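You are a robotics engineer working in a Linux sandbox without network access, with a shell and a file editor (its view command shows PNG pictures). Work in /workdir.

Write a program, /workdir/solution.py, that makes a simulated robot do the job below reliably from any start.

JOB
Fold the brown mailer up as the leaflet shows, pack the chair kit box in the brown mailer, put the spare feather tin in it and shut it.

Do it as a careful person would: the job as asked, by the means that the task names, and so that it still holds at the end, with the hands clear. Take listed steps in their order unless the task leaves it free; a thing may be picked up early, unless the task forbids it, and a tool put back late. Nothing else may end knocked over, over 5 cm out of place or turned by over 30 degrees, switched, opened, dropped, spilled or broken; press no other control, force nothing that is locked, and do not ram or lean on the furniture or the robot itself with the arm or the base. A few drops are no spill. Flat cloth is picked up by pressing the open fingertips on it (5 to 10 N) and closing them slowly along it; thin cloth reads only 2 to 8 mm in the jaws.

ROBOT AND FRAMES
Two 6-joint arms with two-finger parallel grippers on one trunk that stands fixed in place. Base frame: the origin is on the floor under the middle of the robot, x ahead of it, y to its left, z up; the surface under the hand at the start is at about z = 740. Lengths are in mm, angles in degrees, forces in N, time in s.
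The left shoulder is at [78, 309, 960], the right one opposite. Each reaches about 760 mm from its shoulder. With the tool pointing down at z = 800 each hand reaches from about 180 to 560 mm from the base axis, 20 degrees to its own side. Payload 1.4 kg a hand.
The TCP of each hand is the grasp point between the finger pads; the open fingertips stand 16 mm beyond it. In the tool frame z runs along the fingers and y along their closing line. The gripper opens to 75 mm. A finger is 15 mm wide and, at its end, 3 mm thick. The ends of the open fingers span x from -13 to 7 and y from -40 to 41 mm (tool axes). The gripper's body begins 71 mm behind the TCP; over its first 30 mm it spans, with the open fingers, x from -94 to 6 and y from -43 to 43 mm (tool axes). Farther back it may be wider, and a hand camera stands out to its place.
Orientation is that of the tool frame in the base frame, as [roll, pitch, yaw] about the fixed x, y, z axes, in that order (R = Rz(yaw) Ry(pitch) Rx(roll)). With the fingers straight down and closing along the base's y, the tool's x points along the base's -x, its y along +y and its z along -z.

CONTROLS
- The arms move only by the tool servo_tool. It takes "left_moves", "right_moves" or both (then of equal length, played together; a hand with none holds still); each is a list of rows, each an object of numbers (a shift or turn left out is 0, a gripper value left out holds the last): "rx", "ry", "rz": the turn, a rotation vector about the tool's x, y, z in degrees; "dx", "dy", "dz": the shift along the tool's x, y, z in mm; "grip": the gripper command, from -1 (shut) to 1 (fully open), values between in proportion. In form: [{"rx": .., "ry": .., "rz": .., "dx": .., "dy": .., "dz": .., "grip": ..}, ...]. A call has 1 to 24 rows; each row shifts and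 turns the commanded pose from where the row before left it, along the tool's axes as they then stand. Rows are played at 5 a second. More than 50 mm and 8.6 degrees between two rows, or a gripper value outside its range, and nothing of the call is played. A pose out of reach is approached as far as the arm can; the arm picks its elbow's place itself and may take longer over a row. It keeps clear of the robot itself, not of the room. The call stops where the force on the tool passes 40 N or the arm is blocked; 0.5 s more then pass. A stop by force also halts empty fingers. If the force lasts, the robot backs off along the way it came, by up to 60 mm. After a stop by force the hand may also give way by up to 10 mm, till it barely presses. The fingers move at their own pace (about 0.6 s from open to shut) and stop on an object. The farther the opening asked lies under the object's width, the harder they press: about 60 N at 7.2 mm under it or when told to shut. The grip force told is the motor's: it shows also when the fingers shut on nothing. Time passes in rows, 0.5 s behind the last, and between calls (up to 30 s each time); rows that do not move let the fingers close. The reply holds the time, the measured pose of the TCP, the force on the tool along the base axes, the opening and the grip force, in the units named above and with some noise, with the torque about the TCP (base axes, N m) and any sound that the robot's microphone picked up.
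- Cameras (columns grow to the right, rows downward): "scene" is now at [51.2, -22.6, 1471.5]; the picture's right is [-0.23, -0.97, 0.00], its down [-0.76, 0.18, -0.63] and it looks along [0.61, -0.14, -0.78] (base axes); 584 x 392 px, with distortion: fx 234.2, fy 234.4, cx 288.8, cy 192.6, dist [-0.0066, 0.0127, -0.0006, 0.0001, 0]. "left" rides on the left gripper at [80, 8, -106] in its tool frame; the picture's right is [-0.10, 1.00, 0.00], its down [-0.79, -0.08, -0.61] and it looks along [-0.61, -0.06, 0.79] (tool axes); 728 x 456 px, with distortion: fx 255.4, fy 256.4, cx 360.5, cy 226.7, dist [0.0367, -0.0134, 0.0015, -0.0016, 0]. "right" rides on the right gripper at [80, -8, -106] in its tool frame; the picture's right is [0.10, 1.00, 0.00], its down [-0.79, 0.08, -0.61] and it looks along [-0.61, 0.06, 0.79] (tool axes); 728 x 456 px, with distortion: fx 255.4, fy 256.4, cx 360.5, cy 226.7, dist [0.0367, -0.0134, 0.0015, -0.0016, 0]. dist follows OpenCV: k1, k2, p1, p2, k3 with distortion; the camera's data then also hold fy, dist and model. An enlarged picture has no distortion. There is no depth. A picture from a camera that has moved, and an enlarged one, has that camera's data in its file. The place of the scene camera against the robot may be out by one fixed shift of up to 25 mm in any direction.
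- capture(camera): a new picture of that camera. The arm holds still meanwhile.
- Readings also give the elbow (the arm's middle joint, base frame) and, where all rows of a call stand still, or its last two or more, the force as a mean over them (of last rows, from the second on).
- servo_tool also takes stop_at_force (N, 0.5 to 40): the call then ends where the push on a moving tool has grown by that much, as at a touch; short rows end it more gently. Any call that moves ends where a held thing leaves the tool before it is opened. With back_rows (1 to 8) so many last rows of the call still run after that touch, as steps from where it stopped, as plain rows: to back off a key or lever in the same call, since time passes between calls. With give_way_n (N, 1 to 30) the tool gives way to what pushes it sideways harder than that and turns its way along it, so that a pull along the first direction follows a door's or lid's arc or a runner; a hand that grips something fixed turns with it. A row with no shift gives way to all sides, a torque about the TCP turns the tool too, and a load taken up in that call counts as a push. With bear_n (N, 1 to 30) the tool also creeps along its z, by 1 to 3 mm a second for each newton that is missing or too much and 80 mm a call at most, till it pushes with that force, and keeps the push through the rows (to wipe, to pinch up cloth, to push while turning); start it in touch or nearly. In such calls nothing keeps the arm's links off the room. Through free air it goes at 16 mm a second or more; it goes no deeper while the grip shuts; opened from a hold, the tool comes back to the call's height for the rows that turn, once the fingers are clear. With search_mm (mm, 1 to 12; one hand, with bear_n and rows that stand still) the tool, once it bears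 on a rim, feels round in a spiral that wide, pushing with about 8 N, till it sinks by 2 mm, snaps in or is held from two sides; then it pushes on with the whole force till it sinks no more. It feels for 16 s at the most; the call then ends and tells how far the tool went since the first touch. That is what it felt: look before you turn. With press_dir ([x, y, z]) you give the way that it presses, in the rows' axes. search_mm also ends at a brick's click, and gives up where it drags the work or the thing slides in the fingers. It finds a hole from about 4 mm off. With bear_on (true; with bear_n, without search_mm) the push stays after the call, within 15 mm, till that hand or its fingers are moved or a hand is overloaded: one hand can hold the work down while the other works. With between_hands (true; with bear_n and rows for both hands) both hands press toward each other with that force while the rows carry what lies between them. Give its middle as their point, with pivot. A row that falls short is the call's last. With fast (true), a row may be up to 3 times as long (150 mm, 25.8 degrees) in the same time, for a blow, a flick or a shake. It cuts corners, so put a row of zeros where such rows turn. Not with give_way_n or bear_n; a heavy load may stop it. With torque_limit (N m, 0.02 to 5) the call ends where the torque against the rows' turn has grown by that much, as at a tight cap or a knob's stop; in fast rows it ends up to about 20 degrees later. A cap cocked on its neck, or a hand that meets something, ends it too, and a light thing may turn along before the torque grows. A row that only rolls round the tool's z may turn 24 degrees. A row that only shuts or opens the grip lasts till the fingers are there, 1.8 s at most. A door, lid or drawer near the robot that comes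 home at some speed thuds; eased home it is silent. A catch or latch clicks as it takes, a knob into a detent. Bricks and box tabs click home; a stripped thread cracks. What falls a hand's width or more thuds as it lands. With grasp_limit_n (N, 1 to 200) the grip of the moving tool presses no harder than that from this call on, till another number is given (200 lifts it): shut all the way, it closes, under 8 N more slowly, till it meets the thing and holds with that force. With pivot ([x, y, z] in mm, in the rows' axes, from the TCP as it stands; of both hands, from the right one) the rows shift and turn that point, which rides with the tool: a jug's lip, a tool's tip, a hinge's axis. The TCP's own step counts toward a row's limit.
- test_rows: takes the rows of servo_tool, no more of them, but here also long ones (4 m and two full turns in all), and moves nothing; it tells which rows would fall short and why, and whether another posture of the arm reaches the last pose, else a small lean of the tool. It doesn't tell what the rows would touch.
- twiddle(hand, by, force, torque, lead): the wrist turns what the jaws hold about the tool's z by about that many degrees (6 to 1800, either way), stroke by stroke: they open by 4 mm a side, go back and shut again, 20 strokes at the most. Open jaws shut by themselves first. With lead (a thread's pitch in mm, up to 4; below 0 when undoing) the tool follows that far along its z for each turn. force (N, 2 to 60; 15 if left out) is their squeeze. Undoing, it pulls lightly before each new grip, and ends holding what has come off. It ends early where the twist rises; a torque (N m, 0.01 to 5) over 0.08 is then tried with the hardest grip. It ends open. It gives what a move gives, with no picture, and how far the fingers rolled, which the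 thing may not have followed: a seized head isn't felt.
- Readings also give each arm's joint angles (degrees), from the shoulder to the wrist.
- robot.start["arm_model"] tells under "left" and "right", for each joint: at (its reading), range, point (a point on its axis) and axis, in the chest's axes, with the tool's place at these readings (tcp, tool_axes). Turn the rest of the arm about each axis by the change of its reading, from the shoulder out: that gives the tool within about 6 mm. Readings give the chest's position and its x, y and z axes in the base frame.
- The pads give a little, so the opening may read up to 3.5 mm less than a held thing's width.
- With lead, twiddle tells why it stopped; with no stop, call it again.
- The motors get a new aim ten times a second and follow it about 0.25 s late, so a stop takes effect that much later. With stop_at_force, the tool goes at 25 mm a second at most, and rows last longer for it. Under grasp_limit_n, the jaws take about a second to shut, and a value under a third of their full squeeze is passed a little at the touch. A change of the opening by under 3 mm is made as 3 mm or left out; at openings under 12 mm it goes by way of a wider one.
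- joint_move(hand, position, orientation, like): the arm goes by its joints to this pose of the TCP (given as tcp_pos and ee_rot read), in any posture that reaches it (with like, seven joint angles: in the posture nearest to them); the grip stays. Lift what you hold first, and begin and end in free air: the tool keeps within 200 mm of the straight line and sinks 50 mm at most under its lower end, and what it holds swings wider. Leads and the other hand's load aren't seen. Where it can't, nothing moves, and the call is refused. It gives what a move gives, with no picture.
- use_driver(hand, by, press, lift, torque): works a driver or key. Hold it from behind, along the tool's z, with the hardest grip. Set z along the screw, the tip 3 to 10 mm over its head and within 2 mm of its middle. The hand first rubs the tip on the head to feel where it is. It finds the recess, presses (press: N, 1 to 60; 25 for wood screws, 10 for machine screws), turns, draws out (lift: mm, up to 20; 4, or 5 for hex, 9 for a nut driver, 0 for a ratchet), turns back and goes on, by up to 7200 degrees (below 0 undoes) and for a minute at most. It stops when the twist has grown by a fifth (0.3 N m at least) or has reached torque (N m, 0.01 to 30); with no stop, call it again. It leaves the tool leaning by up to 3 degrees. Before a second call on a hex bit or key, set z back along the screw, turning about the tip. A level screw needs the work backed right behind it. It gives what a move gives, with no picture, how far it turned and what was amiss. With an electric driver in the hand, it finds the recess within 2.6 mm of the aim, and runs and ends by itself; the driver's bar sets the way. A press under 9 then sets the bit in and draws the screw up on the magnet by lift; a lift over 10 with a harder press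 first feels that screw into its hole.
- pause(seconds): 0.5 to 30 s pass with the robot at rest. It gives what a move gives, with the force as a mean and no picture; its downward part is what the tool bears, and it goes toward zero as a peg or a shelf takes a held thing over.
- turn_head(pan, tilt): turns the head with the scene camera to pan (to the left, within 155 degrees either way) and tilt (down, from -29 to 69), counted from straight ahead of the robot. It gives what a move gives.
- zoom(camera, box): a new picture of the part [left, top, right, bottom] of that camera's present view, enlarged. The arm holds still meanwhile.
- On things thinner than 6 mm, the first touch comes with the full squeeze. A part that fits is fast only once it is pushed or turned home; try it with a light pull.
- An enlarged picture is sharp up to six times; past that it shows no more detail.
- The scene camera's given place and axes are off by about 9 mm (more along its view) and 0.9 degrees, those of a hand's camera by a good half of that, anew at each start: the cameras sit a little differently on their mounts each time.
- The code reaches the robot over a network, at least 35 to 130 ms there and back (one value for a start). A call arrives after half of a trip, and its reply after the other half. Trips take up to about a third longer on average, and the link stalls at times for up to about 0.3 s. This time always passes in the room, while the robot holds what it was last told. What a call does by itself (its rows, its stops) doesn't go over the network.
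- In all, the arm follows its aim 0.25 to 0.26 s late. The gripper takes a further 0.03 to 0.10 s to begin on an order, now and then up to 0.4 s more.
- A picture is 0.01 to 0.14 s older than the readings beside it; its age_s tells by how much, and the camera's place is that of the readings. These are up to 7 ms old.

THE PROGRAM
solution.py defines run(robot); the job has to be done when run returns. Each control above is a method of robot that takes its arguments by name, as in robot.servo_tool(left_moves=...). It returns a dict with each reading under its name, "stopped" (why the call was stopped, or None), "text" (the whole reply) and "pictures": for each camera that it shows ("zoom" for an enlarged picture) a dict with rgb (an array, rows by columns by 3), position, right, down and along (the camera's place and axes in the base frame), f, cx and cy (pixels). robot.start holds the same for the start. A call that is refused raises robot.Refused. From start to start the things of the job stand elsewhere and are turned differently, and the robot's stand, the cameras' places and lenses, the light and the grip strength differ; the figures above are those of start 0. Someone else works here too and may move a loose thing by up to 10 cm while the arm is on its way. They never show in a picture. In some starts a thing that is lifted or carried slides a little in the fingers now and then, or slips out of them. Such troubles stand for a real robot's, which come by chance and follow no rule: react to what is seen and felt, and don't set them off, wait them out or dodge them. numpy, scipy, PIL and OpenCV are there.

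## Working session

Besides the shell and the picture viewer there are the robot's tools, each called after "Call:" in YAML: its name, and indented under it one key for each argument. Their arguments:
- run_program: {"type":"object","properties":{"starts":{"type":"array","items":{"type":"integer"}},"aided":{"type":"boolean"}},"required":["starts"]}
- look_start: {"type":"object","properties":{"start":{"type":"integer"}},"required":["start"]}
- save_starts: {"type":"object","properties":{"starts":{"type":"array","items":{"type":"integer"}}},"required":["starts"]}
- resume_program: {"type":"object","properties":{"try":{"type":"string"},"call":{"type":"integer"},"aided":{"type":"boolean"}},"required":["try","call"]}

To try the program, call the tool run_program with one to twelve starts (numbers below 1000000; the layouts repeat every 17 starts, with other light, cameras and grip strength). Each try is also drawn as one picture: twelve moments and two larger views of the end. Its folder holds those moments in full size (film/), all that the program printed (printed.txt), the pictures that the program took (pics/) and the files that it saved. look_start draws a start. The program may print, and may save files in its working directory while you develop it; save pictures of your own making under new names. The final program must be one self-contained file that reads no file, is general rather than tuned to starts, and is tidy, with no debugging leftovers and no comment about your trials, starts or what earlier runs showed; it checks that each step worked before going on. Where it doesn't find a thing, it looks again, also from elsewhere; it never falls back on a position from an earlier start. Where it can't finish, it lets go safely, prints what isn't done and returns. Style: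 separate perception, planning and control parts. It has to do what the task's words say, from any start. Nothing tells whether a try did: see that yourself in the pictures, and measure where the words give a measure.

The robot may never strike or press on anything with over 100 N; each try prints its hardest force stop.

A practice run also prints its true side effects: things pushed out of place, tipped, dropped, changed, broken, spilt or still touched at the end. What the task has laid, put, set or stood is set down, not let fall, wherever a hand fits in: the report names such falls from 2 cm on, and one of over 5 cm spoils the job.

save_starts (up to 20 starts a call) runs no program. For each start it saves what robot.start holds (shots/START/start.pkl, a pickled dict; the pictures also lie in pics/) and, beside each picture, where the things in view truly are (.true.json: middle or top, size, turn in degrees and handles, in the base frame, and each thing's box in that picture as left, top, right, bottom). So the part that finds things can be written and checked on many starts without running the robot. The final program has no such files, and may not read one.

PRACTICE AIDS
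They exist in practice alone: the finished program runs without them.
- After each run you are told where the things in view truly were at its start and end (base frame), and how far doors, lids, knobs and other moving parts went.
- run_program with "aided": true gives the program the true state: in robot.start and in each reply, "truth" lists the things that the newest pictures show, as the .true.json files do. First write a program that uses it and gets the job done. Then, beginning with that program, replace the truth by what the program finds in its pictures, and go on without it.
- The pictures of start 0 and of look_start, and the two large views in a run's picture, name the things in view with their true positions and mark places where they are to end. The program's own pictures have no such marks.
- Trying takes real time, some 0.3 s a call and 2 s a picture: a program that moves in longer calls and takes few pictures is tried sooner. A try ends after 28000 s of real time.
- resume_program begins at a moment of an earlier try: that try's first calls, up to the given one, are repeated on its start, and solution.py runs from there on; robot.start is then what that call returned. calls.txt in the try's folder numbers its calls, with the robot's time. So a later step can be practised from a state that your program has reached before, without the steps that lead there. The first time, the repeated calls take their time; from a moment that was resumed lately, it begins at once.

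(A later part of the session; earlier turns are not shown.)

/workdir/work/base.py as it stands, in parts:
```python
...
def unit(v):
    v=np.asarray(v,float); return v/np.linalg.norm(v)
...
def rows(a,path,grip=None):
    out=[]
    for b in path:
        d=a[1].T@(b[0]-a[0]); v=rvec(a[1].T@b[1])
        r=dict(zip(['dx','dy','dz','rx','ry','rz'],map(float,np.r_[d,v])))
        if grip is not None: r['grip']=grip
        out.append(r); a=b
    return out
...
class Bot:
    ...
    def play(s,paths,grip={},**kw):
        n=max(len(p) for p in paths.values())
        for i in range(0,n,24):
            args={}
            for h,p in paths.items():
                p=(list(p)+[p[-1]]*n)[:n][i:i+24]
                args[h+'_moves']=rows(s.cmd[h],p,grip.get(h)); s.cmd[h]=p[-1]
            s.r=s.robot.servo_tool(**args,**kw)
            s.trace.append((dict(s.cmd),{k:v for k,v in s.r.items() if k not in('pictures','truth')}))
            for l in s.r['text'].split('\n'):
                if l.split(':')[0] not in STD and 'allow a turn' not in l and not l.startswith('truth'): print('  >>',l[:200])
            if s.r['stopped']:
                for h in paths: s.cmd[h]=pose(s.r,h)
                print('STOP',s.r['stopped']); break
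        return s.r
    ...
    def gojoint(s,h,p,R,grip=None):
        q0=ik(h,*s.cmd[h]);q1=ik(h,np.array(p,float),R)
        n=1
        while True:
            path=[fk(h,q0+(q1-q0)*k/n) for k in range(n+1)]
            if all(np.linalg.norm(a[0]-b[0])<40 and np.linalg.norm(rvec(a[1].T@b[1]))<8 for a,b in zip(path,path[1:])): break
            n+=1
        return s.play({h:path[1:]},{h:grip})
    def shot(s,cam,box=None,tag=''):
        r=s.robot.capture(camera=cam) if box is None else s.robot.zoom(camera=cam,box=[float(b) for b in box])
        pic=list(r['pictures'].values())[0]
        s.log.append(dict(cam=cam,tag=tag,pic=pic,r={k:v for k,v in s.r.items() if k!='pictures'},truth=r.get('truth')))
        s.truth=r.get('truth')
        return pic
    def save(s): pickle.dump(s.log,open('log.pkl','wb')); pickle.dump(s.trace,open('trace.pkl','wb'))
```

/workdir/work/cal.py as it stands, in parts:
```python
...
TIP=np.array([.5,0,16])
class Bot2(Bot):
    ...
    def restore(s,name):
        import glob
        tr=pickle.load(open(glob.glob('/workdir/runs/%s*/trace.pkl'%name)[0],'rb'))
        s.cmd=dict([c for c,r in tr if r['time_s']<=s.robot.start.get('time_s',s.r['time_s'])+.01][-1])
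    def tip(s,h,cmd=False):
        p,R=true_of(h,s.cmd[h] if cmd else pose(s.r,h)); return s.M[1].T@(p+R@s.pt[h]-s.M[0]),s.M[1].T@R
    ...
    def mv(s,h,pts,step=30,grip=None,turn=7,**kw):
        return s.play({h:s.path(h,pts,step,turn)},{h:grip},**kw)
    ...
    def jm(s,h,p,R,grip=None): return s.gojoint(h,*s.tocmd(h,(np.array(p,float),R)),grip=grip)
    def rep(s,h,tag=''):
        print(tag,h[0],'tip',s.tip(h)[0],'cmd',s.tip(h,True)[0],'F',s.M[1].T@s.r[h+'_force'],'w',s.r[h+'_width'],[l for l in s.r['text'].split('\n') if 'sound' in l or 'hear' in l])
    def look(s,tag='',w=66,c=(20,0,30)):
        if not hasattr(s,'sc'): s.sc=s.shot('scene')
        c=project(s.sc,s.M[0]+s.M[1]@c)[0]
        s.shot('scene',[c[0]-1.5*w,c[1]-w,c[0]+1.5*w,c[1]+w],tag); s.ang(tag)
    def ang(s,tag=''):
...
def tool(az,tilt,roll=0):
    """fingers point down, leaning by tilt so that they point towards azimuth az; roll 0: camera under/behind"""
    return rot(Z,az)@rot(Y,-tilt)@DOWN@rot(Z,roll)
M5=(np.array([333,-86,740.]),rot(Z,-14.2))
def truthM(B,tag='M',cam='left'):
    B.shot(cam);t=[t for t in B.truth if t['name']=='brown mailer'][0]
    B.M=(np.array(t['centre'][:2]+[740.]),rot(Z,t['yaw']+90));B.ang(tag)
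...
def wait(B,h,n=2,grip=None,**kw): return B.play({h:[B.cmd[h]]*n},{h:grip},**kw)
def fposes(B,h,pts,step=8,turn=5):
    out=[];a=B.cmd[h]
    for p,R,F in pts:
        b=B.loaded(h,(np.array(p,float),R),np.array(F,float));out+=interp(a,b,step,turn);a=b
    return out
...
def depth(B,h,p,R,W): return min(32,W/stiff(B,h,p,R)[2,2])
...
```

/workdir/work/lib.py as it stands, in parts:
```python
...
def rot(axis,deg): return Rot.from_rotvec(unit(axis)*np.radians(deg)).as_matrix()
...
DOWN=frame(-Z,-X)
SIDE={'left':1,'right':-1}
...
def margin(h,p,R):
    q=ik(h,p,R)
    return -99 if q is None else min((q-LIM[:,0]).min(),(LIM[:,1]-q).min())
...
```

Call:
run_program:
  starts: [5]
  aided: true

```text
start 5: the program ran to its end; ended at 48 s after 47 calls; force stops 0; side effects: none; picture: runs/035_start5/film.png
truly, at the start (base frame, mm): brown mailer middle [333.0, -86.0, 741.0], turned -104.0 degrees; chair kit box middle [415.0, 236.0, 751.0], turned 153.0 degrees; brown mailer inside top [337.0, -87.0, 743.0], turned -104.0 degrees; spare feather tin middle [224.0, 109.0, 749.0], turned 68.0 degrees; brown mailer front wall middle [252.0, -66.0, 741.0], turned to 0.0 degrees (shut 90.0, open 0.0); brown mailer back wall middle [415.0, -107.0, 741.0], turned to -0.0 degrees (shut 90.0, open 0.0); brown mailer left inner wall middle [384.0, 114.0, 741.0], turned to -0.0 degrees (shut 90.0, open 0.0); brown mailer right outer wall middle [300.0, -218.0, 741.0], turned to -0.0 degrees (shut 90.0, open 0.0); brown mailer right front ear middle [223.0, -185.0, 741.0], turned to -0.0 degrees (shut 90.0, open 0.0); brown mailer right back ear middle [383.0, -225.0, 741.0], turned to 0.0 degrees (shut 90.0, open 0.0); brown mailer left wall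 top middle [375.0, 81.0, 741.0], turned to -0.0 degrees (shut 90.0, open 0.0); brown mailer right wall top middle [291.0, -253.0, 741.0], turned to -0.0 degrees (shut 90.0, open 0.0); brown mailer left outer wall middle [366.0, 46.0, 741.0], turned to -0.0 degrees (shut 90.0, open 0.0); brown mailer left front ear middle [283.0, 53.0, 741.0], turned to -0.0 degrees (shut 90.0, open 0.0); brown mailer left back ear middle [443.0, 13.0, 741.0], turned to 0.0 degrees (shut 90.0, open 0.0); brown mailer lid middle [495.0, -127.0, 741.0], turned to -0.0 degrees (shut 90.0, open 0.0)
truly, at the end (base frame, mm): brown mailer middle [330.0, -87.0, 742.0], turned -104.0 degrees; chair kit box middle [415.0, 236.0, 751.0], turned 153.0 degrees; brown mailer inside top [334.0, -88.0, 743.0], turned -104.0 degrees; spare feather tin middle [224.0, 109.0, 749.0], turned 68.0 degrees; brown mailer front wall middle [252.0, -67.0, 755.0], turned to 25.2 degrees (shut 90.0, open 0.0); brown mailer right front ear middle [223.0, -186.0, 755.0], turned to 0.0 degrees (shut 90.0, open 0.0); brown mailer right outer wall middle [297.0, -218.0, 742.0], turned to 0.3 degrees (shut 90.0, open 0.0); brown mailer left front ear middle [284.0, 52.0, 755.0], turned to 0.0 degrees (shut 90.0, open 0.0); brown mailer right wall top middle [288.0, -253.0, 742.0], turned to -0.1 degrees (shut 90.0, open 0.0); brown mailer back wall middle [412.0, -107.0, 742.0], turned to -0.0 degrees (shut 90.0, open 0.0); brown mailer right back ear middle [380.0, -226.0, 742.0], turned to 0.0 degrees (shut 90.0, open 0.0); brown mailer right inner wall middle [279.0, -287.0, 742.0], turned to -0.1 degrees (shut 90.0, open 0.0); brown mailer left outer wall middle [364.0, 45.0, 742.0], turned to 0.1 degrees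 (shut 90.0, open 0.0); brown mailer left inner wall middle [382.0, 114.0, 742.0], turned to -0.0 degrees (shut 90.0, open 0.0); brown mailer left wall top middle [373.0, 80.0, 742.0], turned to -0.1 degrees (shut 90.0, open 0.0); brown mailer left back ear middle [441.0, 12.0, 742.0], turned to 0.0 degrees (shut 90.0, open 0.0)
truly, parts that move: brown mailer front wall turns from 90 (shut) to 0 (open) degrees: 0 at the start, 0 to 57.9 on the way, 25.2 at the end; brown mailer back wall turns from 90 (shut) to 0 (open) degrees: -0 at the start, -0 to -0 on the way, -0 at the end; brown mailer left inner wall turns from 90 (shut) to 0 (open) degrees: -0 at the start, -0 to -0 on the way, -0 at the end; brown mailer right outer wall turns from 90 (shut) to 0 (open) degrees: -0 at the start, -0 to 0.8 on the way, 0.3 at the end; brown mailer right front ear turns from 90 (shut) to 0 (open) degrees: -0 at the start, -0 to -0 on the way, 0 at the end; brown mailer right back ear turns from 90 (shut) to 0 (open) degrees: 0 at the start, 0 to 0 on the way, 0 at the end; brown mailer left wall top turns from 90 (shut) to 0 (open) degrees: -0 at the start, -0.1 to -0 on the way, -0.1 at the end; brown mailer right wall top turns from 90 (shut) to 0 (open) degrees: -0 at the start, -0.1 to -0 on the way, -0.1 at the end
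shut r tip [-45.5 -34.3   1.1] cmd [-46.6 -35.  -24.8] F [-3.9 -2.1 23.3] w 70.6 []
10 w68.4 g11.9 [-45.2 -34.5   0.6] R8.7 M[332.0, -86.0, 741.0] -104.0 t0 fw=12 row=1
16 w68.0 g9.6 [-45.3 -33.9   0.3] R15.1 M[332.0, -86.0, 741.0] -104.0 t0 fw=19 row=1
20 w67.7 g8.5 [-45.3 -34.    0.4] R19.4 M[332.0, -86.0, 741.0] -104.0 t0 fw=24 row=1
24 w67.3 g7.1 [-45.  -34.    0.1] R23.6 M[332.0, -86.0, 741.0] -104.0 t0 fw=28 row=1
28 w52.9 g0.0 [-43.7 -32.9  -2.6] R27.8 M[332.0, -85.0, 742.0] -104.0 t0 fw=10 row=0
32 w53.3 g0.1 [-44.9 -33.   -3.2] R32.2 M[332.0, -85.0, 742.0] -104.0 t0 fw=10 row=0
36 w53.3 g0.1 [-45.3 -33.1  -3.6] R36.4 M[332.0, -85.0, 742.0] -104.0 t0 fw=10 row=0
40 w53.3 g0.0 [-46.2 -33.3  -3.8] R40.7 M[332.0, -85.0, 742.0] -104.0 t0 fw=10 row=0
45 w52.9 g0.1 [-46.8 -33.3  -4. ] R46.2 M[332.0, -85.0, 742.0] -104.0 t0 fw=10 row=0
rel M[331.0, -86.0, 742.0] -104.0 t0 fw=10
M M[331.0, -86.0, 742.0] -104.0 t0 fw=10
shut r tip [-47.  -34.1   1.3] cmd [-47.5 -35.  -24.6] F [-3.3 -0.1 23.8] w 68.0 []
10 w67.3 g6.2 [-46.3 -33.9   0.8] R9.0 M[330.0, -85.0, 741.0] -104.0 t0 fw=22 row=0
20 w61.6 g12.6 [-48.1 -33.8  -0.1] R19.9 M[331.0, -86.0, 741.0] -104.0 t0 fw=32
25 w61.2 g9.5 [-48.2 -34.2  -0.3] R25.3 M[331.0, -86.0, 741.0] -104.0 t0 fw=37
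30 w60.8 g9.5 [-48.2 -34.2  -0.9] R30.6 M[331.0, -86.0, 741.0] -104.0 t0 fw=42
35 w60.8 g8.8 [-48.2 -33.9  -0.8] R35.6 M[331.0, -86.0, 741.0] -104.0 t0 fw=47
40 w60.8 g8.2 [-48.6 -34.3  -1.2] R41.2 M[331.0, -86.0, 741.0] -104.0 t0 fw=53
45 w60.8 g8.0 [-49.3 -34.4  -0.8] R46.2 M[331.0, -86.0, 741.0] -104.0 t0 fw=58
rel M[330.0, -87.0, 742.0] -104.0 t0 fw=25
```

```bash
cd /workdir
cat >> work/cal.py <<'EOF'
def hold(B,h,p,R,W=18,grip=-1):
    B.pt[h]=TIP;p=np.array(p,float)
    B.jm(h,p+50*Z,R,grip=grip);B.mv(h,[p+8*Z]);B.mv(h,[p-depth(B,h,p,R,W)*Z],step=7,grasp_limit_n=200)
def unhold(B,h,up=60):
    t,R=B.tip(h);B.mv(h,[t+5*Z],step=10);B.mv(h,[t+up*Z])
def sweep(B,h,c,out,R,angles,r=65,lap=14,F=5,tag=''):
    """c: point on hinge, out: direction of the flat flap; the tip carries the flap round"""
    c=np.array(c,float);out=unit(out);pts=[]
    for a in angles:
        e=out*np.cos(np.radians(a))+Z*np.sin(np.radians(a));n=-out*np.sin(np.radians(a))+Z*np.cos(np.radians(a))
        p=c+r*e-lap*Z-1.5*n if a<=95 else c+(r-lap)*e-2*n
        f=n if a>72 else unit(-out+.33*Z)
        pts.append((p,R,F*f))
    B.play({h:fposes(B,h,pts,10)})
EOF
cat > work/e1.py <<'EOF'
def run(robot):
    B=Bot2(robot,M5);B.restore('035');h='right';truthM(B,cam=h)
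    R=tool(90,25,0);B.pt[h]=TIP;c=[-51.5,-55,1.5]
    B.mv(h,[([-125,-55,90],R)],grip=-1,grasp_limit_n=200)
    hold(B,'left',[25,40,3],tool(-90,30,0));B.rep('left')
    B.mv(h,[[-122,-55,15]]);B.mv(h,[[-113,-55,15]],step=5)
    for A in ([25,30,40,50],[60,70,80,90],[100,110,120,130],[140,150,160,170],[180,190,200]):
        sweep(B,h,c,-X,R,A);B.rep(h);B.shot(h);B.ang(A[-1])
    B.look('down')
    B.mv(h,[[-5,-55,30],[-20,-55,60],[-50,-55,90]],step=15);B.shot(h);B.ang('rel')
    wait(B,h,20);B.look('later')
    B.save()
EOF
cat work/base.py work/cal.py work/e1.py > solution.py
```

```text
(no output)
```

Call:
resume_program:
  try: "035_start5"
  call: 47
  aided: true

```text
start 5: the program ran to its end; ended at 74 s after 23 calls; force stops 1, the hardest at 41 N; side effects: mailer is still touched; picture: runs/036_start5/film.png
truly, at the start (base frame, mm): brown mailer middle [333.0, -86.0, 741.0], turned -104.0 degrees; chair kit box middle [415.0, 236.0, 751.0], turned 153.0 degrees; brown mailer inside top [337.0, -87.0, 743.0], turned -104.0 degrees; spare feather tin middle [224.0, 109.0, 749.0], turned 68.0 degrees; brown mailer front wall middle [252.0, -66.0, 741.0], turned to 0.0 degrees (shut 90.0, open 0.0); brown mailer back wall middle [415.0, -107.0, 741.0], turned to -0.0 degrees (shut 90.0, open 0.0); brown mailer left inner wall middle [384.0, 114.0, 741.0], turned to -0.0 degrees (shut 90.0, open 0.0); brown mailer right outer wall middle [300.0, -218.0, 741.0], turned to -0.0 degrees (shut 90.0, open 0.0); brown mailer right front ear middle [223.0, -185.0, 741.0], turned to -0.0 degrees (shut 90.0, open 0.0); brown mailer right back ear middle [383.0, -225.0, 741.0], turned to 0.0 degrees (shut 90.0, open 0.0); brown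 mailer left wall top middle [375.0, 81.0, 741.0], turned to -0.0 degrees (shut 90.0, open 0.0); brown mailer right wall top middle [291.0, -253.0, 741.0], turned to -0.0 degrees (shut 90.0, open 0.0); brown mailer left outer wall middle [366.0, 46.0, 741.0], turned to -0.0 degrees (shut 90.0, open 0.0); brown mailer left front ear middle [283.0, 53.0, 741.0], turned to -0.0 degrees (shut 90.0, open 0.0); brown mailer left back ear middle [443.0, 13.0, 741.0], turned to 0.0 degrees (shut 90.0, open 0.0); brown mailer lid middle [495.0, -127.0, 741.0], turned to -0.0 degrees (shut 90.0, open 0.0)
truly, at the end (base frame, mm): brown mailer middle [332.0, -88.0, 741.0], turned -104.0 degrees; chair kit box middle [415.0, 236.0, 751.0], turned 153.0 degrees; brown mailer inside top [336.0, -89.0, 743.0], turned -104.0 degrees; spare feather tin middle [224.0, 109.0, 749.0], turned 68.0 degrees; brown mailer back wall middle [413.0, -109.0, 742.0], turned to 0.0 degrees (shut 90.0, open 0.0); brown mailer left outer wall middle [366.0, 44.0, 742.0], turned to 0.1 degrees (shut 90.0, open 0.0); brown mailer left back ear middle [442.0, 10.0, 742.0], turned to 0.1 degrees (shut 90.0, open 0.0); brown mailer right front ear middle [223.0, -187.0, 752.0], turned to 0.0 degrees (shut 90.0, open 0.0); brown mailer front wall middle [252.0, -67.0, 752.0], turned to 19.0 degrees (shut 90.0, open 0.0); brown mailer left wall top middle [374.0, 79.0, 742.0], turned to -0.1 degrees (shut 90.0, open 0.0); brown mailer left front ear middle [284.0, 51.0, 752.0], turned to 0.0 degrees (shut 90.0, open 0.0); brown mailer right outer wall middle [298.0, -220.0, 742.0], turned to 0.1 degrees (shut 90.0, open 0.0); brown mailer lid middle [493.0, -129.0, 742.0], turned to -0.0 degrees (shut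 90.0, open 0.0); brown mailer right wall top middle [289.0, -254.0, 742.0], turned to -0.1 degrees (shut 90.0, open 0.0); brown mailer left lid wing middle [521.0, -17.0, 742.0], turned to 0.1 degrees (shut 90.0, open 0.0); brown mailer left inner wall middle [383.0, 113.0, 742.0], turned to -0.0 degrees (shut 90.0, open 0.0)
truly, parts that move: brown mailer front wall turns from 90 (shut) to 0 (open) degrees: 0 at the start, 0 to 57.9 on the way, 19 at the end; brown mailer back wall turns from 90 (shut) to 0 (open) degrees: -0 at the start, -0 to -0 on the way, 0 at the end; brown mailer left inner wall turns from 90 (shut) to 0 (open) degrees: -0 at the start, -0 to -0 on the way, -0 at the end; brown mailer right outer wall turns from 90 (shut) to 0 (open) degrees: -0 at the start, -0 to 0.8 on the way, 0.1 at the end; brown mailer right front ear turns from 90 (shut) to 0 (open) degrees: -0 at the start, -0 to -0 on the way, 0 at the end; brown mailer right back ear turns from 90 (shut) to 0 (open) degrees: 0 at the start, 0 to 0 on the way, 0 at the end; brown mailer left wall top turns from 90 (shut) to 0 (open) degrees: -0 at the start, -0.1 to -0 on the way, -0.1 at the end; brown mailer right wall top turns from 90 (shut) to 0 (open) degrees: -0 at the start, -0.1 to -0 on the way, -0.1 at the end
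M M[330.0, -87.0, 742.0] -104.0 t0 fw=25
  >> right hand out of reach, approached as far as the arm can: row 3 (row 3: the arm would meet the robot's body; short by 8.0 mm and 4.0 degrees)
 l tip [27.4 37.3  3.8] cmd [ 25.  40. -29.] F [-6.4  4.8 15.1] w 0.0 []
 r tip [-58.9 -44.8  43.8] cmd [-75.1 -42.7  45.3] F [-0.7 -1.3  0. ] w 0.0 []
50 M[331.0, -88.0, 741.0] -104.0 t0 fw=19
 r tip [-14.6 -44.9  60.3] cmd [-31.8 -46.3  60.6] F [-4.1 -2.5  0.6] w 0.0 []
90 M[331.0, -88.0, 741.0] -104.0 t0 fw=19
 r tip [  0.5 -50.2  54.6] cmd [ -8.  -55.3  42.2] F [-6.8 -5.3 11.5] w 0.0 []
130 M[331.0, -88.0, 741.0] -104.0 t0 fw=19
 r tip [  1.3 -41.7  46.3] cmd [ -7.  -64.1   5.1] F [-12.7 -12.3  30.3] w 0.0 []
170 M[331.0, -88.0, 741.0] -104.0 t0 fw=19
  >> stops so far: 1, the hardest at 41 N
  >> stopped in row 2 (right hand): the force on the tool passed its limit at 41 N (the readings are from after the stop) (hand on the other arm); the commanded pose is now the measured one
STOP stopped in row 2 (right hand): the force on the tool passed its limit at 41 N (the readings are from after the stop) (hand on the other arm); the commanded pose is now the measured one
 r tip [ -2.1 -36.6  51.8] cmd [ -2.1 -36.6  51.8] F [2.  0.7 1. ] w 0.0 []
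200 M[332.0, -88.0, 741.0] -104.0 t0 fw=19
down M[332.0, -88.0, 741.0] -104.0 t0 fw=19
  >> stops so far: 1, the hardest at 41 N
rel M[332.0, -88.0, 741.0] -104.0 t0 fw=19
  >> stops so far: 1, the hardest at 41 N
later M[332.0, -88.0, 741.0] -104.0 t0 fw=19
```

```bash
cd /workdir
cat > work/geom.py <<'EOF'
from lib import *
from scipy.spatial import cKDTree, ConvexHull
from matplotlib.path import Path
EOF
python3 -c "import matplotlib" 2>&1
cat > work/geom.py <<'EOF'
from lib import *
from scipy.spatial import cKDTree, ConvexHull
def surf(V,step):
    V=np.array(V,float);out=[]
    for s in ConvexHull(V).simplices:
        a,b,c=V[s];n=int(max(np.linalg.norm(b-a),np.linalg.norm(c-a),np.linalg.norm(c-b))/step)+1
        i,j=np.mgrid[:n+1,:n+1];m=i+j<=n
        out.append(a+np.outer(i[m]/n,b-a)+np.outer(j[m]/n,c-a))
    P=np.vstack(out);return P[np.unique(np.round(P/step*1.3),axis=0,return_index=True)[1]]
def box(x,y,z): return [(a,b,c) for a in x for b in y for c in z]
SEC=[(16,-5,2.5),(-11,-26,7),(-32,-46,15),(-43,-66,19),(-49,-93,22),(-65,-93,25)]
FING=np.vstack([surf([(x,y,z) for z,x0,t in (a,b) for x in (x0,6) for y in (0,t)],2.5) for a,b in zip(SEC,SEC[1:])])
BODY=np.vstack([surf(box((-94,6),(-43,43),(-65,-101)),5),surf(box((-80,-8),(-36,36),(-101,-200)),6)])
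def cam(h): return np.vstack([surf(np.array(box((-21,21),(-21,21),(-24,0)))@np.array([[-.79,0,-.61],[0,1,0],[-.61,0,.79]])+[80,8*SIDE[h],-106],5),surf(box((-8,75),(-12,12),(-110,-122)),6)])
CAM={h:cam(h) for h in SIDE}
def hand(h,w):
    P=[FING+[0,w/2,0],FING*[1,-1,1]-[0,w/2,0],BODY,CAM[h]]
    return np.vstack(P),np.repeat(['f+','f-','body','cam'],[len(p) for p in P])
def fill(poly,step=2.5):
    poly=np.array(poly,np.float32);lo,hi=poly.min(0),poly.max(0)
    G=np.mgrid[lo[0]:hi[0]:step,lo[1]:hi[1]:step].reshape(2,-1).T
    G=[g for g in G if cv2.pointPolygonTest(poly,(float(g[0]),float(g[1])),False)>0]
    for a,b in zip(poly,np.roll(poly,-1,0)): G+=list(np.linspace(a,b,int(np.linalg.norm(b-a)/1.5)+2))
    return np.c_[G,np.full(len(G),1.5)]
def rect(u0,u1,v0,v1): return [(u0,v0),(u1,v0),(u1,v1),(u0,v1)]
PAN={'base':(fill(rect(-51.5,51.5,-103.3,103.3)),None,None,None),
 'fw':(fill(rect(-116.4,-51.5,-100,100)),'base',(-51.5,0,1.5),Y),'bw':(fill(rect(51.5,116.5,-100,100)),'base',(51.5,0,1.5),-Y),
 'l':(fill(rect(116.5,216.3,-92.3,92.3)),'bw',(116.5,0,1.5),-Y),
 'tf':(fill([(216.3,87.2),(251.8,87.2),(268.5,80.4),(275.3,63.9),(275.3,-63.9),(268.5,-80.4),(251.8,-87.2),(216.3,-87.2)]),'l',(216.3,0,1.5),-Y)}
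for n,s in (('l',1),('r',-1)):
    m=lambda P:fill([(u,s*v) for u,v in P]);ear=[(54.9,100),(114.5,100),(113,121.7),(98.3,146.8),(59.1,146.8),(54.9,141)]
    PAN[n+'fe']=(m([(-u,v) for u,v in ear]),'fw',(0,100*s,1.5),s*X);PAN[n+'be']=(m(ear),'bw',(0,100*s,1.5),s*X)
    PAN[n+'ow']=(m(rect(-52.8,52.8,103.3,168.4)),'base',(0,103.3*s,1.5),s*X)
    PAN[n+'wt']=(m(rect(-48.5,48.5,168.4,175.2)),n+'ow',(0,168.4*s,1.5),s*X)
    PAN[n+'iw']=(m([(-48.5,175.2),(48.5,175.2),(45.7,237.2),(10,237.2),(8.2,240.5),(-8.2,240.5),(-10,237.2),(-45.7,237.2)]),n+'wt',(0,175.2*s,1.5),s*X)
    PAN[n+'wg']=(m([(120.4,92.3),(120.4,100),(124.7,110.6),(130.4,119.5),(137.6,128.1),(147.8,137.4),(161.7,147.7),(190.1,147.7),(209.4,92.3)]),'l',(0,92.3*s,1.5),s*X)
def xf(n,ang):
    P,par,c,ax=PAN[n]
    if par is None: return np.zeros(3),np.eye(3)
    t,R=xf(par,ang);Q=rot(ax,ang.get(n,0));c=np.array(c,float)
    return t+R@(c-Q@c),R@Q
def at(n,ang,p):
    t,R=xf(n,ang);return t+R@np.array(p,float)
TREE={n:cKDTree(PAN[n][0]) for n in PAN}
def cloud(h,tip,R,w=0,pt=TIP):
    P,L=hand(h,w);return (P-pt)@R.T+tip,L
def clear(h,tip,R,ang,w=0,pt=TIP,lim=8):
    P,L=cloud(h,np.array(tip,float),R,w,pt);o=[]
    for n in PAN:
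        t,Q=xf(n,ang);d=TREE[n].query((P-t)@Q,distance_upper_bound=lim+1.5)[0]-1.5
        for l in ('f+','f-','body','cam'):
            k=np.where(L==l)[0];i=k[d[k].argmin()]
            if d[i]<lim:o.append('%s/%s %.0f@%.0f'%(n,l,d[i],16-((P[i]-tip)@R+pt)[2]))
    for l in ('body','cam'):
        if P[L==l][:,2].min()<lim:o.append('table/%s %.0f'%(l,P[L==l][:,2].min()))
    return o
def between(a,b): return cKDTree(a[0]).query(b[0])[0].min()
def reach(h,M,tip,R,pt=TIP):
    Rb=M[1]@R;return margin(h,M[0]+M[1]@np.array(tip,float)-Rb@pt,Rb)
def plate(h,M,tip,R,w=0,pt=TIP):
    P=cloud(h,np.array(tip,float),R,w,pt)[0]@M[1].T+M[0]
    return np.hypot(np.maximum(P[:,0]-150,0),np.maximum(np.abs(P[:,2]-895)-12,0)).min()
MS=(np.array([350,-215,740.]),np.eye(3))
EOF
cd work; cat > t.py <<'EOF'
from geom import *
I=(np.zeros(3),np.eye(3))
for x,z,R in [(171,760,DOWN),(206,760,tool(-90,0)),(203,760,tool(-90,30)),(203,760,tool(-90,60)),(258,760,tool(-140,0)),(180,820,tool(-90,0))]:
    print(x,z,plate('left',I,[x,0,z],R,75,np.zeros(3)))
for vl,vr,tl,tr in [(75,-45,35,20),(60,-45,35,30),(50,-40,38,38)]:
    print(between(cloud('left',np.array([25,vl,3.]),tool(-90,tl)),cloud('right',np.array([0,vr,10.]),tool(90,tr))),clear('left',[25,vl,3],tool(-90,tl),{'fw':175}),plate('right',M5,[-113,vr,15],tool(90,tr)),plate('right',MS,[-113,vr,15],tool(90,tr)))
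EOF
time python3 t.py; cat > /tmp/l.py <<'EOF'
import json
for i in range(17):
    T={t['name']:t for t in json.load(open('/workdir/shots/%d/pics/000_scene.true.json'%i))['things']}
    m=T.get('brown mailer');k=T.get('chair kit box');t=T.get('spare feather tin')
    print(i,m and (m['centre'][:2],m['yaw']+90),k and (k['centre'][:2],k['yaw']),t and t['centre'][:2])
EOF
python3 /tmp/l.py
```

```text
Traceback (most recent call last):
  File "<string>", line 1, in <module>
    import matplotlib
ModuleNotFoundError: No module named 'matplotlib'
171 760 0.0
206 760 20.0
203 760 10.0
203 760 9.959637448047147
258 760 25.06856279184891
180 820 0.0
16.485692602715783 ['base/f+ -0@2', 'base/f- -0@0', 'fw/f- 6@10'] 16.113247709920106 44.0
17.507277003083523 ['base/f+ -0@2', 'base/f- -0@0', 'fw/f- 6@10'] 8.430782415613493 44.0
23.733748465926475 ['base/f+ -1@2', 'base/f- -0@0', 'fw/f- 6@10'] 2.3382509224482386 44.0
0 ([408.0, -193.0], -10.0) ([512.0, 184.0], -18.0) [347.0, 88.0]
1 ([457.0, -191.0], -66.0) ([481.0, 237.0], 123.0) [430.0, 114.0]
2 ([306.0, -139.0], -9.0) ([374.0, 238.0], 49.0) [234.0, 107.0]
3 ([274.0, -166.0], 5.0) ([263.0, 306.0], 100.0) [278.0, 143.0]
4 ([349.0, -184.0], -22.0) ([295.0, 55.0], 150.0) [256.0, 201.0]
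5 ([333.0, -86.0], -14.0) ([415.0, 236.0], 153.0) [224.0, 109.0]
6 ([439.0, -318.0], -22.0) ([381.0, 185.0], 158.0) [475.0, -39.0]
7 ([408.0, -96.0], 1.0) ([422.0, 315.0], 169.0) [489.0, 209.0]
8 ([416.0, -217.0], 32.0) ([488.0, 302.0], 97.0) [362.0, 133.0]
9 ([445.0, -173.0], -7.0) ([432.0, 157.0], 117.0) [301.0, 21.0]
10 ([395.0, -289.0], 14.0) ([488.0, 100.0], 144.0) [385.0, 109.0]
11 ([262.0, -310.0], 3.0) ([355.0, 214.0], 178.0) [349.0, -26.0]
12 ([329.0, -244.0], -1.0) ([233.0, 151.0], 85.0) [364.0, 66.0]
13 ([357.0, -107.0], 48.0) ([374.0, 287.0], 113.0) [321.0, 175.0]
14 ([326.0, -97.0], -5.0) ([296.0, 391.0], -1.0) [230.0, 296.0]
15 ([264.0, -251.0], 23.0) ([335.0, 213.0], 108.0) [201.0, 95.0]
16 ([348.0, -336.0], 44.0) ([364.0, 134.0], -43.0) [375.0, 30.0]
real	0m0.887s
user	0m0.934s
sys	0m0.065s
```

```bash
cd /workdir; python3 - <<'EOF'
s=open('work/base.py').read()
s=s.replace("            if s.r['stopped']:\n","            if 'out of reach' in s.r['text']: s.save(); raise SystemExit('short')\n            if s.r['stopped']:\n")
open('work/base.py','w').write(s)
EOF
cat > work/e1.py <<'EOF'
def run(robot):
    B=Bot2(robot,M5);B.restore('035');h='right';truthM(B,cam=h)
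    R=tool(90,15,0);B.pt[h]=TIP;v=-10;c=[-51.5,v,1.5]
    B.mv(h,[([-112,v-8,90],R)],grip=-1,grasp_limit_n=200)
    hold(B,'left',[25,90,3],tool(-90,36,0));B.rep('left')
    B.mv(h,[[-117,v-8,40],[-117,v-8,15]]);c[1]=v-8
    for A in ([25,30,40,50],[60,70,80,90],[100,110,120,130],[140,150,160,170],[180,190,200]):
        sweep(B,h,c,-X,R,A);B.rep(h);B.shot(h);B.ang(A[-1])
    B.look('down')
    B.mv(h,[[-5,v,30],[-20,v,60],[-50,v,90]],step=15);B.shot(h);B.ang('rel')
    wait(B,h,20);B.look('later')
    B.save()
EOF
cat work/base.py work/cal.py work/e1.py > solution.py
```

```text
(no output)
```

Call:
resume_program:
  try: "035_start5"
  call: 47
  aided: true

```text
start 5: the program crashed; ended at 57 s after 6 calls; force stops 0; side effects: mailer is still touched; picture: runs/037_start5/film.png
truly, at the start (base frame, mm): brown mailer middle [333.0, -86.0, 741.0], turned -104.0 degrees; chair kit box middle [415.0, 236.0, 751.0], turned 153.0 degrees; brown mailer inside top [337.0, -87.0, 743.0], turned -104.0 degrees; spare feather tin middle [224.0, 109.0, 749.0], turned 68.0 degrees; brown mailer front wall middle [252.0, -66.0, 741.0], turned to 0.0 degrees (shut 90.0, open 0.0); brown mailer back wall middle [415.0, -107.0, 741.0], turned to -0.0 degrees (shut 90.0, open 0.0); brown mailer left inner wall middle [384.0, 114.0, 741.0], turned to -0.0 degrees (shut 90.0, open 0.0); brown mailer right outer wall middle [300.0, -218.0, 741.0], turned to -0.0 degrees (shut 90.0, open 0.0); brown mailer right front ear middle [223.0, -185.0, 741.0], turned to -0.0 degrees (shut 90.0, open 0.0); brown mailer right back ear middle [383.0, -225.0, 741.0], turned to 0.0 degrees (shut 90.0, open 0.0); brown mailer left wall top middle [375.0, 81.0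, 741.0], turned to -0.0 degrees (shut 90.0, open 0.0); brown mailer right wall top middle [291.0, -253.0, 741.0], turned to -0.0 degrees (shut 90.0, open 0.0); brown mailer left outer wall middle [366.0, 46.0, 741.0], turned to -0.0 degrees (shut 90.0, open 0.0); brown mailer left front ear middle [283.0, 53.0, 741.0], turned to -0.0 degrees (shut 90.0, open 0.0); brown mailer left back ear middle [443.0, 13.0, 741.0], turned to 0.0 degrees (shut 90.0, open 0.0); brown mailer lid middle [495.0, -127.0, 741.0], turned to -0.0 degrees (shut 90.0, open 0.0)
truly, at the end (base frame, mm): brown mailer middle [334.0, -93.0, 741.0], turned -104.0 degrees; chair kit box middle [415.0, 236.0, 751.0], turned 153.0 degrees; brown mailer inside top [337.0, -94.0, 743.0], turned -104.0 degrees; spare feather tin middle [224.0, 109.0, 749.0], turned 68.0 degrees; brown mailer left outer wall middle [368.0, 38.0, 742.0], turned to 0.1 degrees (shut 90.0, open 0.0); brown mailer front wall middle [255.0, -73.0, 755.0], turned to 25.1 degrees (shut 90.0, open 0.0); brown mailer left back ear middle [444.0, 5.0, 742.0], turned to 0.0 degrees (shut 90.0, open 0.0); brown mailer left wall top middle [377.0, 73.0, 742.0], turned to -0.1 degrees (shut 90.0, open 0.0); brown mailer left front ear middle [287.0, 45.0, 755.0], turned to 0.0 degrees (shut 90.0, open 0.0); brown mailer left inner wall middle [385.0, 107.0, 742.0], turned to -0.0 degrees (shut 90.0, open 0.0); brown mailer back wall middle [415.0, -114.0, 741.0], turned to 0.0 degrees (shut 90.0, open 0.0); brown mailer right front ear middle [226.0, -192.0, 755.0], turned to 0.0 degrees (shut 90.0, open 0.0); brown mailer left lid wing middle [523.0, -23.0, 742.0], turned to 0.1 degrees (shut 90.0, open 0.0); brown mailer lid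 middle [495.0, -135.0, 742.0], turned to -0.0 degrees (shut 90.0, open 0.0); brown mailer right outer wall middle [300.0, -225.0, 742.0], turned to 0.0 degrees (shut 90.0, open 0.0); brown mailer right inner wall middle [282.0, -294.0, 742.0], turned to -0.0 degrees (shut 90.0, open 0.0)
truly, parts that move: brown mailer front wall turns from 90 (shut) to 0 (open) degrees: 0 at the start, 0 to 25.2 on the way, 25.1 at the end; brown mailer back wall turns from 90 (shut) to 0 (open) degrees: -0 at the start, -0 to -0 on the way, 0 at the end; brown mailer left inner wall turns from 90 (shut) to 0 (open) degrees: -0 at the start, -0 to -0 on the way, -0 at the end; brown mailer right outer wall turns from 90 (shut) to 0 (open) degrees: -0 at the start, -0 to 0.3 on the way, 0 at the end; brown mailer right front ear turns from 90 (shut) to 0 (open) degrees: -0 at the start, -0 to -0 on the way, 0 at the end; brown mailer right back ear turns from 90 (shut) to 0 (open) degrees: 0 at the start, 0 to 0 on the way, 0 at the end; brown mailer left wall top turns from 90 (shut) to 0 (open) degrees: -0 at the start, -0.1 to -0 on the way, -0.1 at the end; brown mailer right wall top turns from 90 (shut) to 0 (open) degrees: -0 at the start, -0.1 to -0 on the way, -0 at the end
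M M[330.0, -87.0, 742.0] -104.0 t0 fw=25
 l tip [31.1 83.9  4.6] cmd [ 25.  90. -29.] F [-5.4  4.3 15.8] w 0.0 []
  >> right hand out of reach, approached as far as the arm can: row 3 (row 3: the arm would meet the robot's body; short by 24.0 mm and 0.0 degrees)
short
```

```bash
cd /workdir; cat > work/e1.py <<'EOF'
def run(robot):
    B=Bot2(robot,M5);h='right';R=tool(0,0,0)
    B.jm(h,[-58,-195,40],R,grip=-1);B.pt[h]=np.array([0,0,16.])
    B.mv(h,[[-66,-195,8]]);B.mv(h,[[-66,-195,-3]],step=4);B.rep(h)
    for u in (-40,-20,0):
        B.mv(h,[[u,-195,-3]],step=8);B.rep(h);B.shot(h);B.ang(u)
    B.mv(h,[[-15,-195,0],[-15,-195,40]]);truthM(B,cam=h)
    B.jm(h,[0,0,30],R,grip=1)
    for W in (4,8,14):
        truthM(B,cam=h);B.mv(h,[[0,0,10]]);dz=depth(B,h,[0,0,3],R,W);B.mv(h,[[0,0,3-dz]],step=5);B.rep(h)
        B.mv(h,[[0,-45-W*1.5,3-dz]],step=10);B.rep(h);B.shot(h);B.ang(W)
        t=B.tip(h)[0];B.mv(h,[t*[1,1,0]+3*Z,t+20*Z]);B.rep(h)
    truthM(B,cam=h)
    B.save()
EOF
cat work/base.py work/cal.py work/e1.py > solution.py
```

```text
(no output)
```

Call:
run_program:
  starts: [5]
  aided: true

```text
start 5: the program crashed; ended at 4 s after 3 calls; force stops 0; side effects: none; picture: runs/038_start5/film.png
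truly, at the start (base frame, mm): brown mailer middle [333.0, -86.0, 741.0], turned -104.0 degrees; chair kit box middle [415.0, 236.0, 751.0], turned 153.0 degrees; brown mailer inside top [337.0, -87.0, 743.0], turned -104.0 degrees; spare feather tin middle [224.0, 109.0, 749.0], turned 68.0 degrees; brown mailer front wall middle [252.0, -66.0, 741.0], turned to 0.0 degrees (shut 90.0, open 0.0); brown mailer back wall middle [415.0, -107.0, 741.0], turned to -0.0 degrees (shut 90.0, open 0.0); brown mailer left inner wall middle [384.0, 114.0, 741.0], turned to -0.0 degrees (shut 90.0, open 0.0); brown mailer right outer wall middle [300.0, -218.0, 741.0], turned to -0.0 degrees (shut 90.0, open 0.0); brown mailer right front ear middle [223.0, -185.0, 741.0], turned to -0.0 degrees (shut 90.0, open 0.0); brown mailer right back ear middle [383.0, -225.0, 741.0], turned to 0.0 degrees (shut 90.0, open 0.0); brown mailer left wall top middle [375.0, 81.0, 741.0], turned to -0.0 degrees (shut 90.0, open 0.0); brown mailer right wall top middle [291.0, -253.0, 741.0], turned to -0.0 degrees (shut 90.0, open 0.0); brown mailer left outer wall middle [366.0, 46.0, 741.0], turned to -0.0 degrees (shut 90.0, open 0.0); brown mailer left front ear middle [283.0, 53.0, 741.0], turned to -0.0 degrees (shut 90.0, open 0.0); brown mailer left back ear middle [443.0, 13.0, 741.0], turned to 0.0 degrees (shut 90.0, open 0.0); brown mailer lid middle [495.0, -127.0, 741.0], turned to -0.0 degrees (shut 90.0, open 0.0)
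truly, at the end (base frame, mm): brown mailer middle [333.0, -86.0, 741.0], turned -104.0 degrees; chair kit box middle [415.0, 236.0, 751.0], turned 153.0 degrees; brown mailer inside top [337.0, -87.0, 743.0], turned -104.0 degrees; spare feather tin middle [224.0, 109.0, 749.0], turned 68.0 degrees; brown mailer right inner wall middle [282.0, -287.0, 741.0], turned to -0.0 degrees (shut 90.0, open 0.0); brown mailer right wall top middle [291.0, -253.0, 741.0], turned to -0.0 degrees (shut 90.0, open 0.0); brown mailer right front ear middle [223.0, -185.0, 741.0], turned to -0.0 degrees (shut 90.0, open 0.0); brown mailer right outer wall middle [300.0, -218.0, 741.0], turned to -0.0 degrees (shut 90.0, open 0.0); brown mailer right back ear middle [383.0, -225.0, 741.0], turned to 0.0 degrees (shut 90.0, open 0.0); brown mailer front wall middle [252.0, -66.0, 741.0], turned to 0.0 degrees (shut 90.0, open 0.0); brown mailer left inner wall middle [384.0, 114.0, 741.0], turned to -0.0 degrees (shut 90.0, open 0.0); brown mailer right lid wing middle [466.0, -239.0, 741.0], turned to 0.0 degrees (shut 90.0, open 0.0); brown mailer back wall middle [415.0, -107.0, 741.0], turned to -0.0 degrees (shut 90.0, open 0.0); brown mailer left wall top middle [375.0, 81.0, 741.0], turned to -0.0 degrees (shut 90.0, open 0.0); brown mailer left outer wall middle [366.0, 46.0, 741.0], turned to -0.0 degrees (shut 90.0, open 0.0); brown mailer left front ear middle [283.0, 53.0, 741.0], turned to -0.0 degrees (shut 90.0, open 0.0)
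truly, parts that move: brown mailer front wall turns from 90 (shut) to 0 (open) degrees: 0 at the start, 0 to 0 on the way, 0 at the end; brown mailer back wall turns from 90 (shut) to 0 (open) degrees: -0 at the start, -0 to -0 on the way, -0 at the end; brown mailer left inner wall turns from 90 (shut) to 0 (open) degrees: -0 at the start, -0 to -0 on the way, -0 at the end; brown mailer right outer wall turns from 90 (shut) to 0 (open) degrees: -0 at the start, -0 to -0 on the way, -0 at the end; brown mailer right front ear turns from 90 (shut) to 0 (open) degrees: -0 at the start, -0 to -0 on the way, -0 at the end; brown mailer right back ear turns from 90 (shut) to 0 (open) degrees: 0 at the start, 0 to 0 on the way, 0 at the end; brown mailer left wall top turns from 90 (shut) to 0 (open) degrees: -0 at the start, -0 to -0 on the way, -0 at the end; brown mailer right wall top turns from 90 (shut) to 0 (open) degrees: -0 at the start, -0 to -0 on the way, -0 at the end
  >> right hand out of reach, approached as far as the arm can: row 3 (row 3: the arm would meet the robot's body; short by 4.0 mm and 0.0 degrees)
short
```

```bash
cd /workdir; cat > work/e1.py <<'EOF'
import re
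def run(robot):
    B=Bot2(robot,M5);D=[]
    for h,ys in (('right',[-50,-150,-220,-300,-380,-460]),('left',[-150,-50,50,150])):
      s=SIDE[h]
      for name,R in (('0,0',tool(0,0)),('s,0',tool(-s*90,0)),('s,30',tool(-s*90,30)),('0,20',tool(0,20)),('0,40',tool(0,40)),('0,15,s',tool(0,15,s*90)),('s45,35',tool(-s*45,35))):
        o=[]
        for y in ys:
          for z in (743,800):
            a=(np.array([380,y,z])-R@TIP,R);b=(a[0]-280*X,R)
            if margin(h,*a)<0: o.append('--');continue
            up=(np.array([330,s*200,950.]),DOWN) if h=='left' else (np.array([330,-300,950.]),DOWN)
            if h=='left' and B.cmd['right'][0][1]>-400: B.gojoint('right',[250,-520,950],DOWN)
            r=robot.test_rows(**{h+'_moves':rows(B.cmd[h],[a,b])});t=r['text']
            D.append((h,name,y,z,t))
            m=re.findall(r'row (\d)[^;]*?: (.*?); short by ([\d.]+)',t)
            o.append('/'.join(('%.0f%s'%(100+float(k[2]),'' if 'body' in k[1] else '*') if k[0]=='2' else 'X') for k in m) or '?')
        print(h[0],name,*o)
    print(D[0][-1]);pickle.dump(D,open('map.pkl','wb'))
EOF
cat work/base.py work/cal.py work/e1.py > solution.py
```

```text
(no output)
```

Call:
run_program:
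  starts: [5]
  aided: true

```text
start 5: the program ran to its end; ended at 16 s after 132 calls; force stops 0; side effects: none; picture: runs/039_start5/film.png
truly, at the start (base frame, mm): brown mailer middle [333.0, -86.0, 741.0], turned -104.0 degrees; chair kit box middle [415.0, 236.0, 751.0], turned 153.0 degrees; brown mailer inside top [337.0, -87.0, 743.0], turned -104.0 degrees; spare feather tin middle [224.0, 109.0, 749.0], turned 68.0 degrees; brown mailer front wall middle [252.0, -66.0, 741.0], turned to 0.0 degrees (shut 90.0, open 0.0); brown mailer back wall middle [415.0, -107.0, 741.0], turned to -0.0 degrees (shut 90.0, open 0.0); brown mailer left inner wall middle [384.0, 114.0, 741.0], turned to -0.0 degrees (shut 90.0, open 0.0); brown mailer right outer wall middle [300.0, -218.0, 741.0], turned to -0.0 degrees (shut 90.0, open 0.0); brown mailer right front ear middle [223.0, -185.0, 741.0], turned to -0.0 degrees (shut 90.0, open 0.0); brown mailer right back ear middle [383.0, -225.0, 741.0], turned to 0.0 degrees (shut 90.0, open 0.0); brown mailer left wall top middle [375.0, 81.0, 741.0], turned to -0.0 degrees (shut 90.0, open 0.0); brown mailer right wall top middle [291.0, -253.0, 741.0], turned to -0.0 degrees (shut 90.0, open 0.0); brown mailer left outer wall middle [366.0, 46.0, 741.0], turned to -0.0 degrees (shut 90.0, open 0.0); brown mailer left front ear middle [283.0, 53.0, 741.0], turned to -0.0 degrees (shut 90.0, open 0.0); brown mailer left back ear middle [443.0, 13.0, 741.0], turned to 0.0 degrees (shut 90.0, open 0.0); brown mailer lid middle [495.0, -127.0, 741.0], turned to -0.0 degrees (shut 90.0, open 0.0)
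truly, at the end (base frame, mm): brown mailer middle [333.0, -86.0, 741.0], turned -104.0 degrees; chair kit box middle [415.0, 236.0, 751.0], turned 153.0 degrees; brown mailer inside top [337.0, -87.0, 743.0], turned -104.0 degrees; spare feather tin middle [224.0, 109.0, 749.0], turned 68.0 degrees; brown mailer left inner wall middle [384.0, 114.0, 741.0], turned to -0.0 degrees (shut 90.0, open 0.0); brown mailer left wall top middle [375.0, 81.0, 741.0], turned to -0.0 degrees (shut 90.0, open 0.0); brown mailer left outer wall middle [366.0, 46.0, 741.0], turned to -0.0 degrees (shut 90.0, open 0.0); brown mailer left front ear middle [283.0, 53.0, 741.0], turned to -0.0 degrees (shut 90.0, open 0.0); brown mailer left back ear middle [443.0, 13.0, 741.0], turned to 0.0 degrees (shut 90.0, open 0.0); brown mailer right inner wall middle [282.0, -287.0, 741.0], turned to -0.0 degrees (shut 90.0, open 0.0); mailer leaflet middle [597.0, 348.0, 873.0], turned -90.0 degrees; brown mailer right wall top middle [291.0, -253.0, 741.0], turned to -0.0 degrees (shut 90.0, open 0.0); brown mailer front wall middle [252.0, -66.0, 741.0], turned to 0.0 degrees (shut 90.0, open 0.0); brown mailer left lid wing middle [523.0, -14.0, 741.0], turned to 0.0 degrees (shut 90.0, open 0.0); brown mailer right outer wall middle [300.0, -218.0, 741.0], turned to -0.0 degrees (shut 90.0, open 0.0); brown mailer right back ear middle [383.0, -225.0, 741.0], turned to 0.0 degrees (shut 90.0, open 0.0)
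truly, parts that move: brown mailer front wall turns from 90 (shut) to 0 (open) degrees: 0 at the start, 0 to 0 on the way, 0 at the end; brown mailer back wall turns from 90 (shut) to 0 (open) degrees: -0 at the start, -0 to -0 on the way, -0 at the end; brown mailer left inner wall turns from 90 (shut) to 0 (open) degrees: -0 at the start, -0 to -0 on the way, -0 at the end; brown mailer right outer wall turns from 90 (shut) to 0 (open) degrees: -0 at the start, -0 to -0 on the way, -0 at the end; brown mailer right front ear turns from 90 (shut) to 0 (open) degrees: -0 at the start, -0 to -0 on the way, -0 at the end; brown mailer right back ear turns from 90 (shut) to 0 (open) degrees: 0 at the start, 0 to 0 on the way, 0 at the end; brown mailer left wall top turns from 90 (shut) to 0 (open) degrees: -0 at the start, -0 to -0 on the way, -0 at the end; brown mailer right wall top turns from 90 (shut) to 0 (open) degrees: -0 at the start, -0 to -0 on the way, -0 at the end
r 0,0 170 170 171 172 198 172 206 226 192 172 170 172
r s,0 228 222 228 222 228 222 228 222 228 222 273* 273*
r s,30 228 226 228 226 228 226 228 226 344* 343* -- --
r 0,20 308 192 308 192 308 229 308 246 309 214 199 192
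r 0,40 330 333 330 333 330 333 330 333 329 332 228 220
r 0,15,s 246 244 246 244 246 244 246 244 247 244 311* 311*
r s45,35 279 279 279 279 279 279 279 279 243 242 225 212
l 0,0 -- -- 172 171 170 171 170 172
l s,0 -- -- 228 222 228 222 228 222
l s,30 228 226 228 226 228 226 228 226
l 0,20 307 -- 309 192 308 192 308 192
l 0,40 329 332 329 331 330 333 330 333
l 0,15,s -- -- 247 244 247 244 247 244
l s45,35 280 279 279 279 279 279 279 279
right hand would fall short: row 2 (row 2: the arm would meet the robot's body; short by 70.0 mm and 0.0 degrees; no clear posture reaches the last pose from here)
```

```bash
cd /workdir
cat > work/e1.py <<'EOF'
def run(robot):
    B=Bot2(robot,M5);h='right';R=tool(0,0,0)
    B.jm(h,[0,0,30],R,grip=1)
    for W,d in ((5,[60,-20,0]),(12,[30,-60,0])):
        d=np.array(d);truthM(B,cam=h);B.mv(h,[[0,0,10]]);dz=depth(B,h,[0,0,3],R,W);B.mv(h,[[0,0,3-dz]],step=5);B.rep(h)
        B.mv(h,[d+[0,0,3-dz]],step=10);B.rep(h);B.shot(h);B.ang(W)
        t=B.tip(h)[0];B.mv(h,[t*[1,1,0]+3*Z,t+20*Z]);B.rep(h)
    truthM(B,cam=h)
    B.mv(h,[[-66,-195,30]],grip=-1)
    B.mv(h,[[-66,-195,8]]);B.mv(h,[[-66,-195,-3]],step=4);B.rep(h)
    for u in (-40,-20,0):
        B.mv(h,[[u,-195,-3]],step=8);B.rep(h);B.shot(h);B.ang(u)
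    B.mv(h,[[-15,-195,0],[-15,-195,40]]);truthM(B,cam=h)
    B.save()
EOF
cat work/base.py work/cal.py work/e1.py > solution.py
```

```text
(no output)
```

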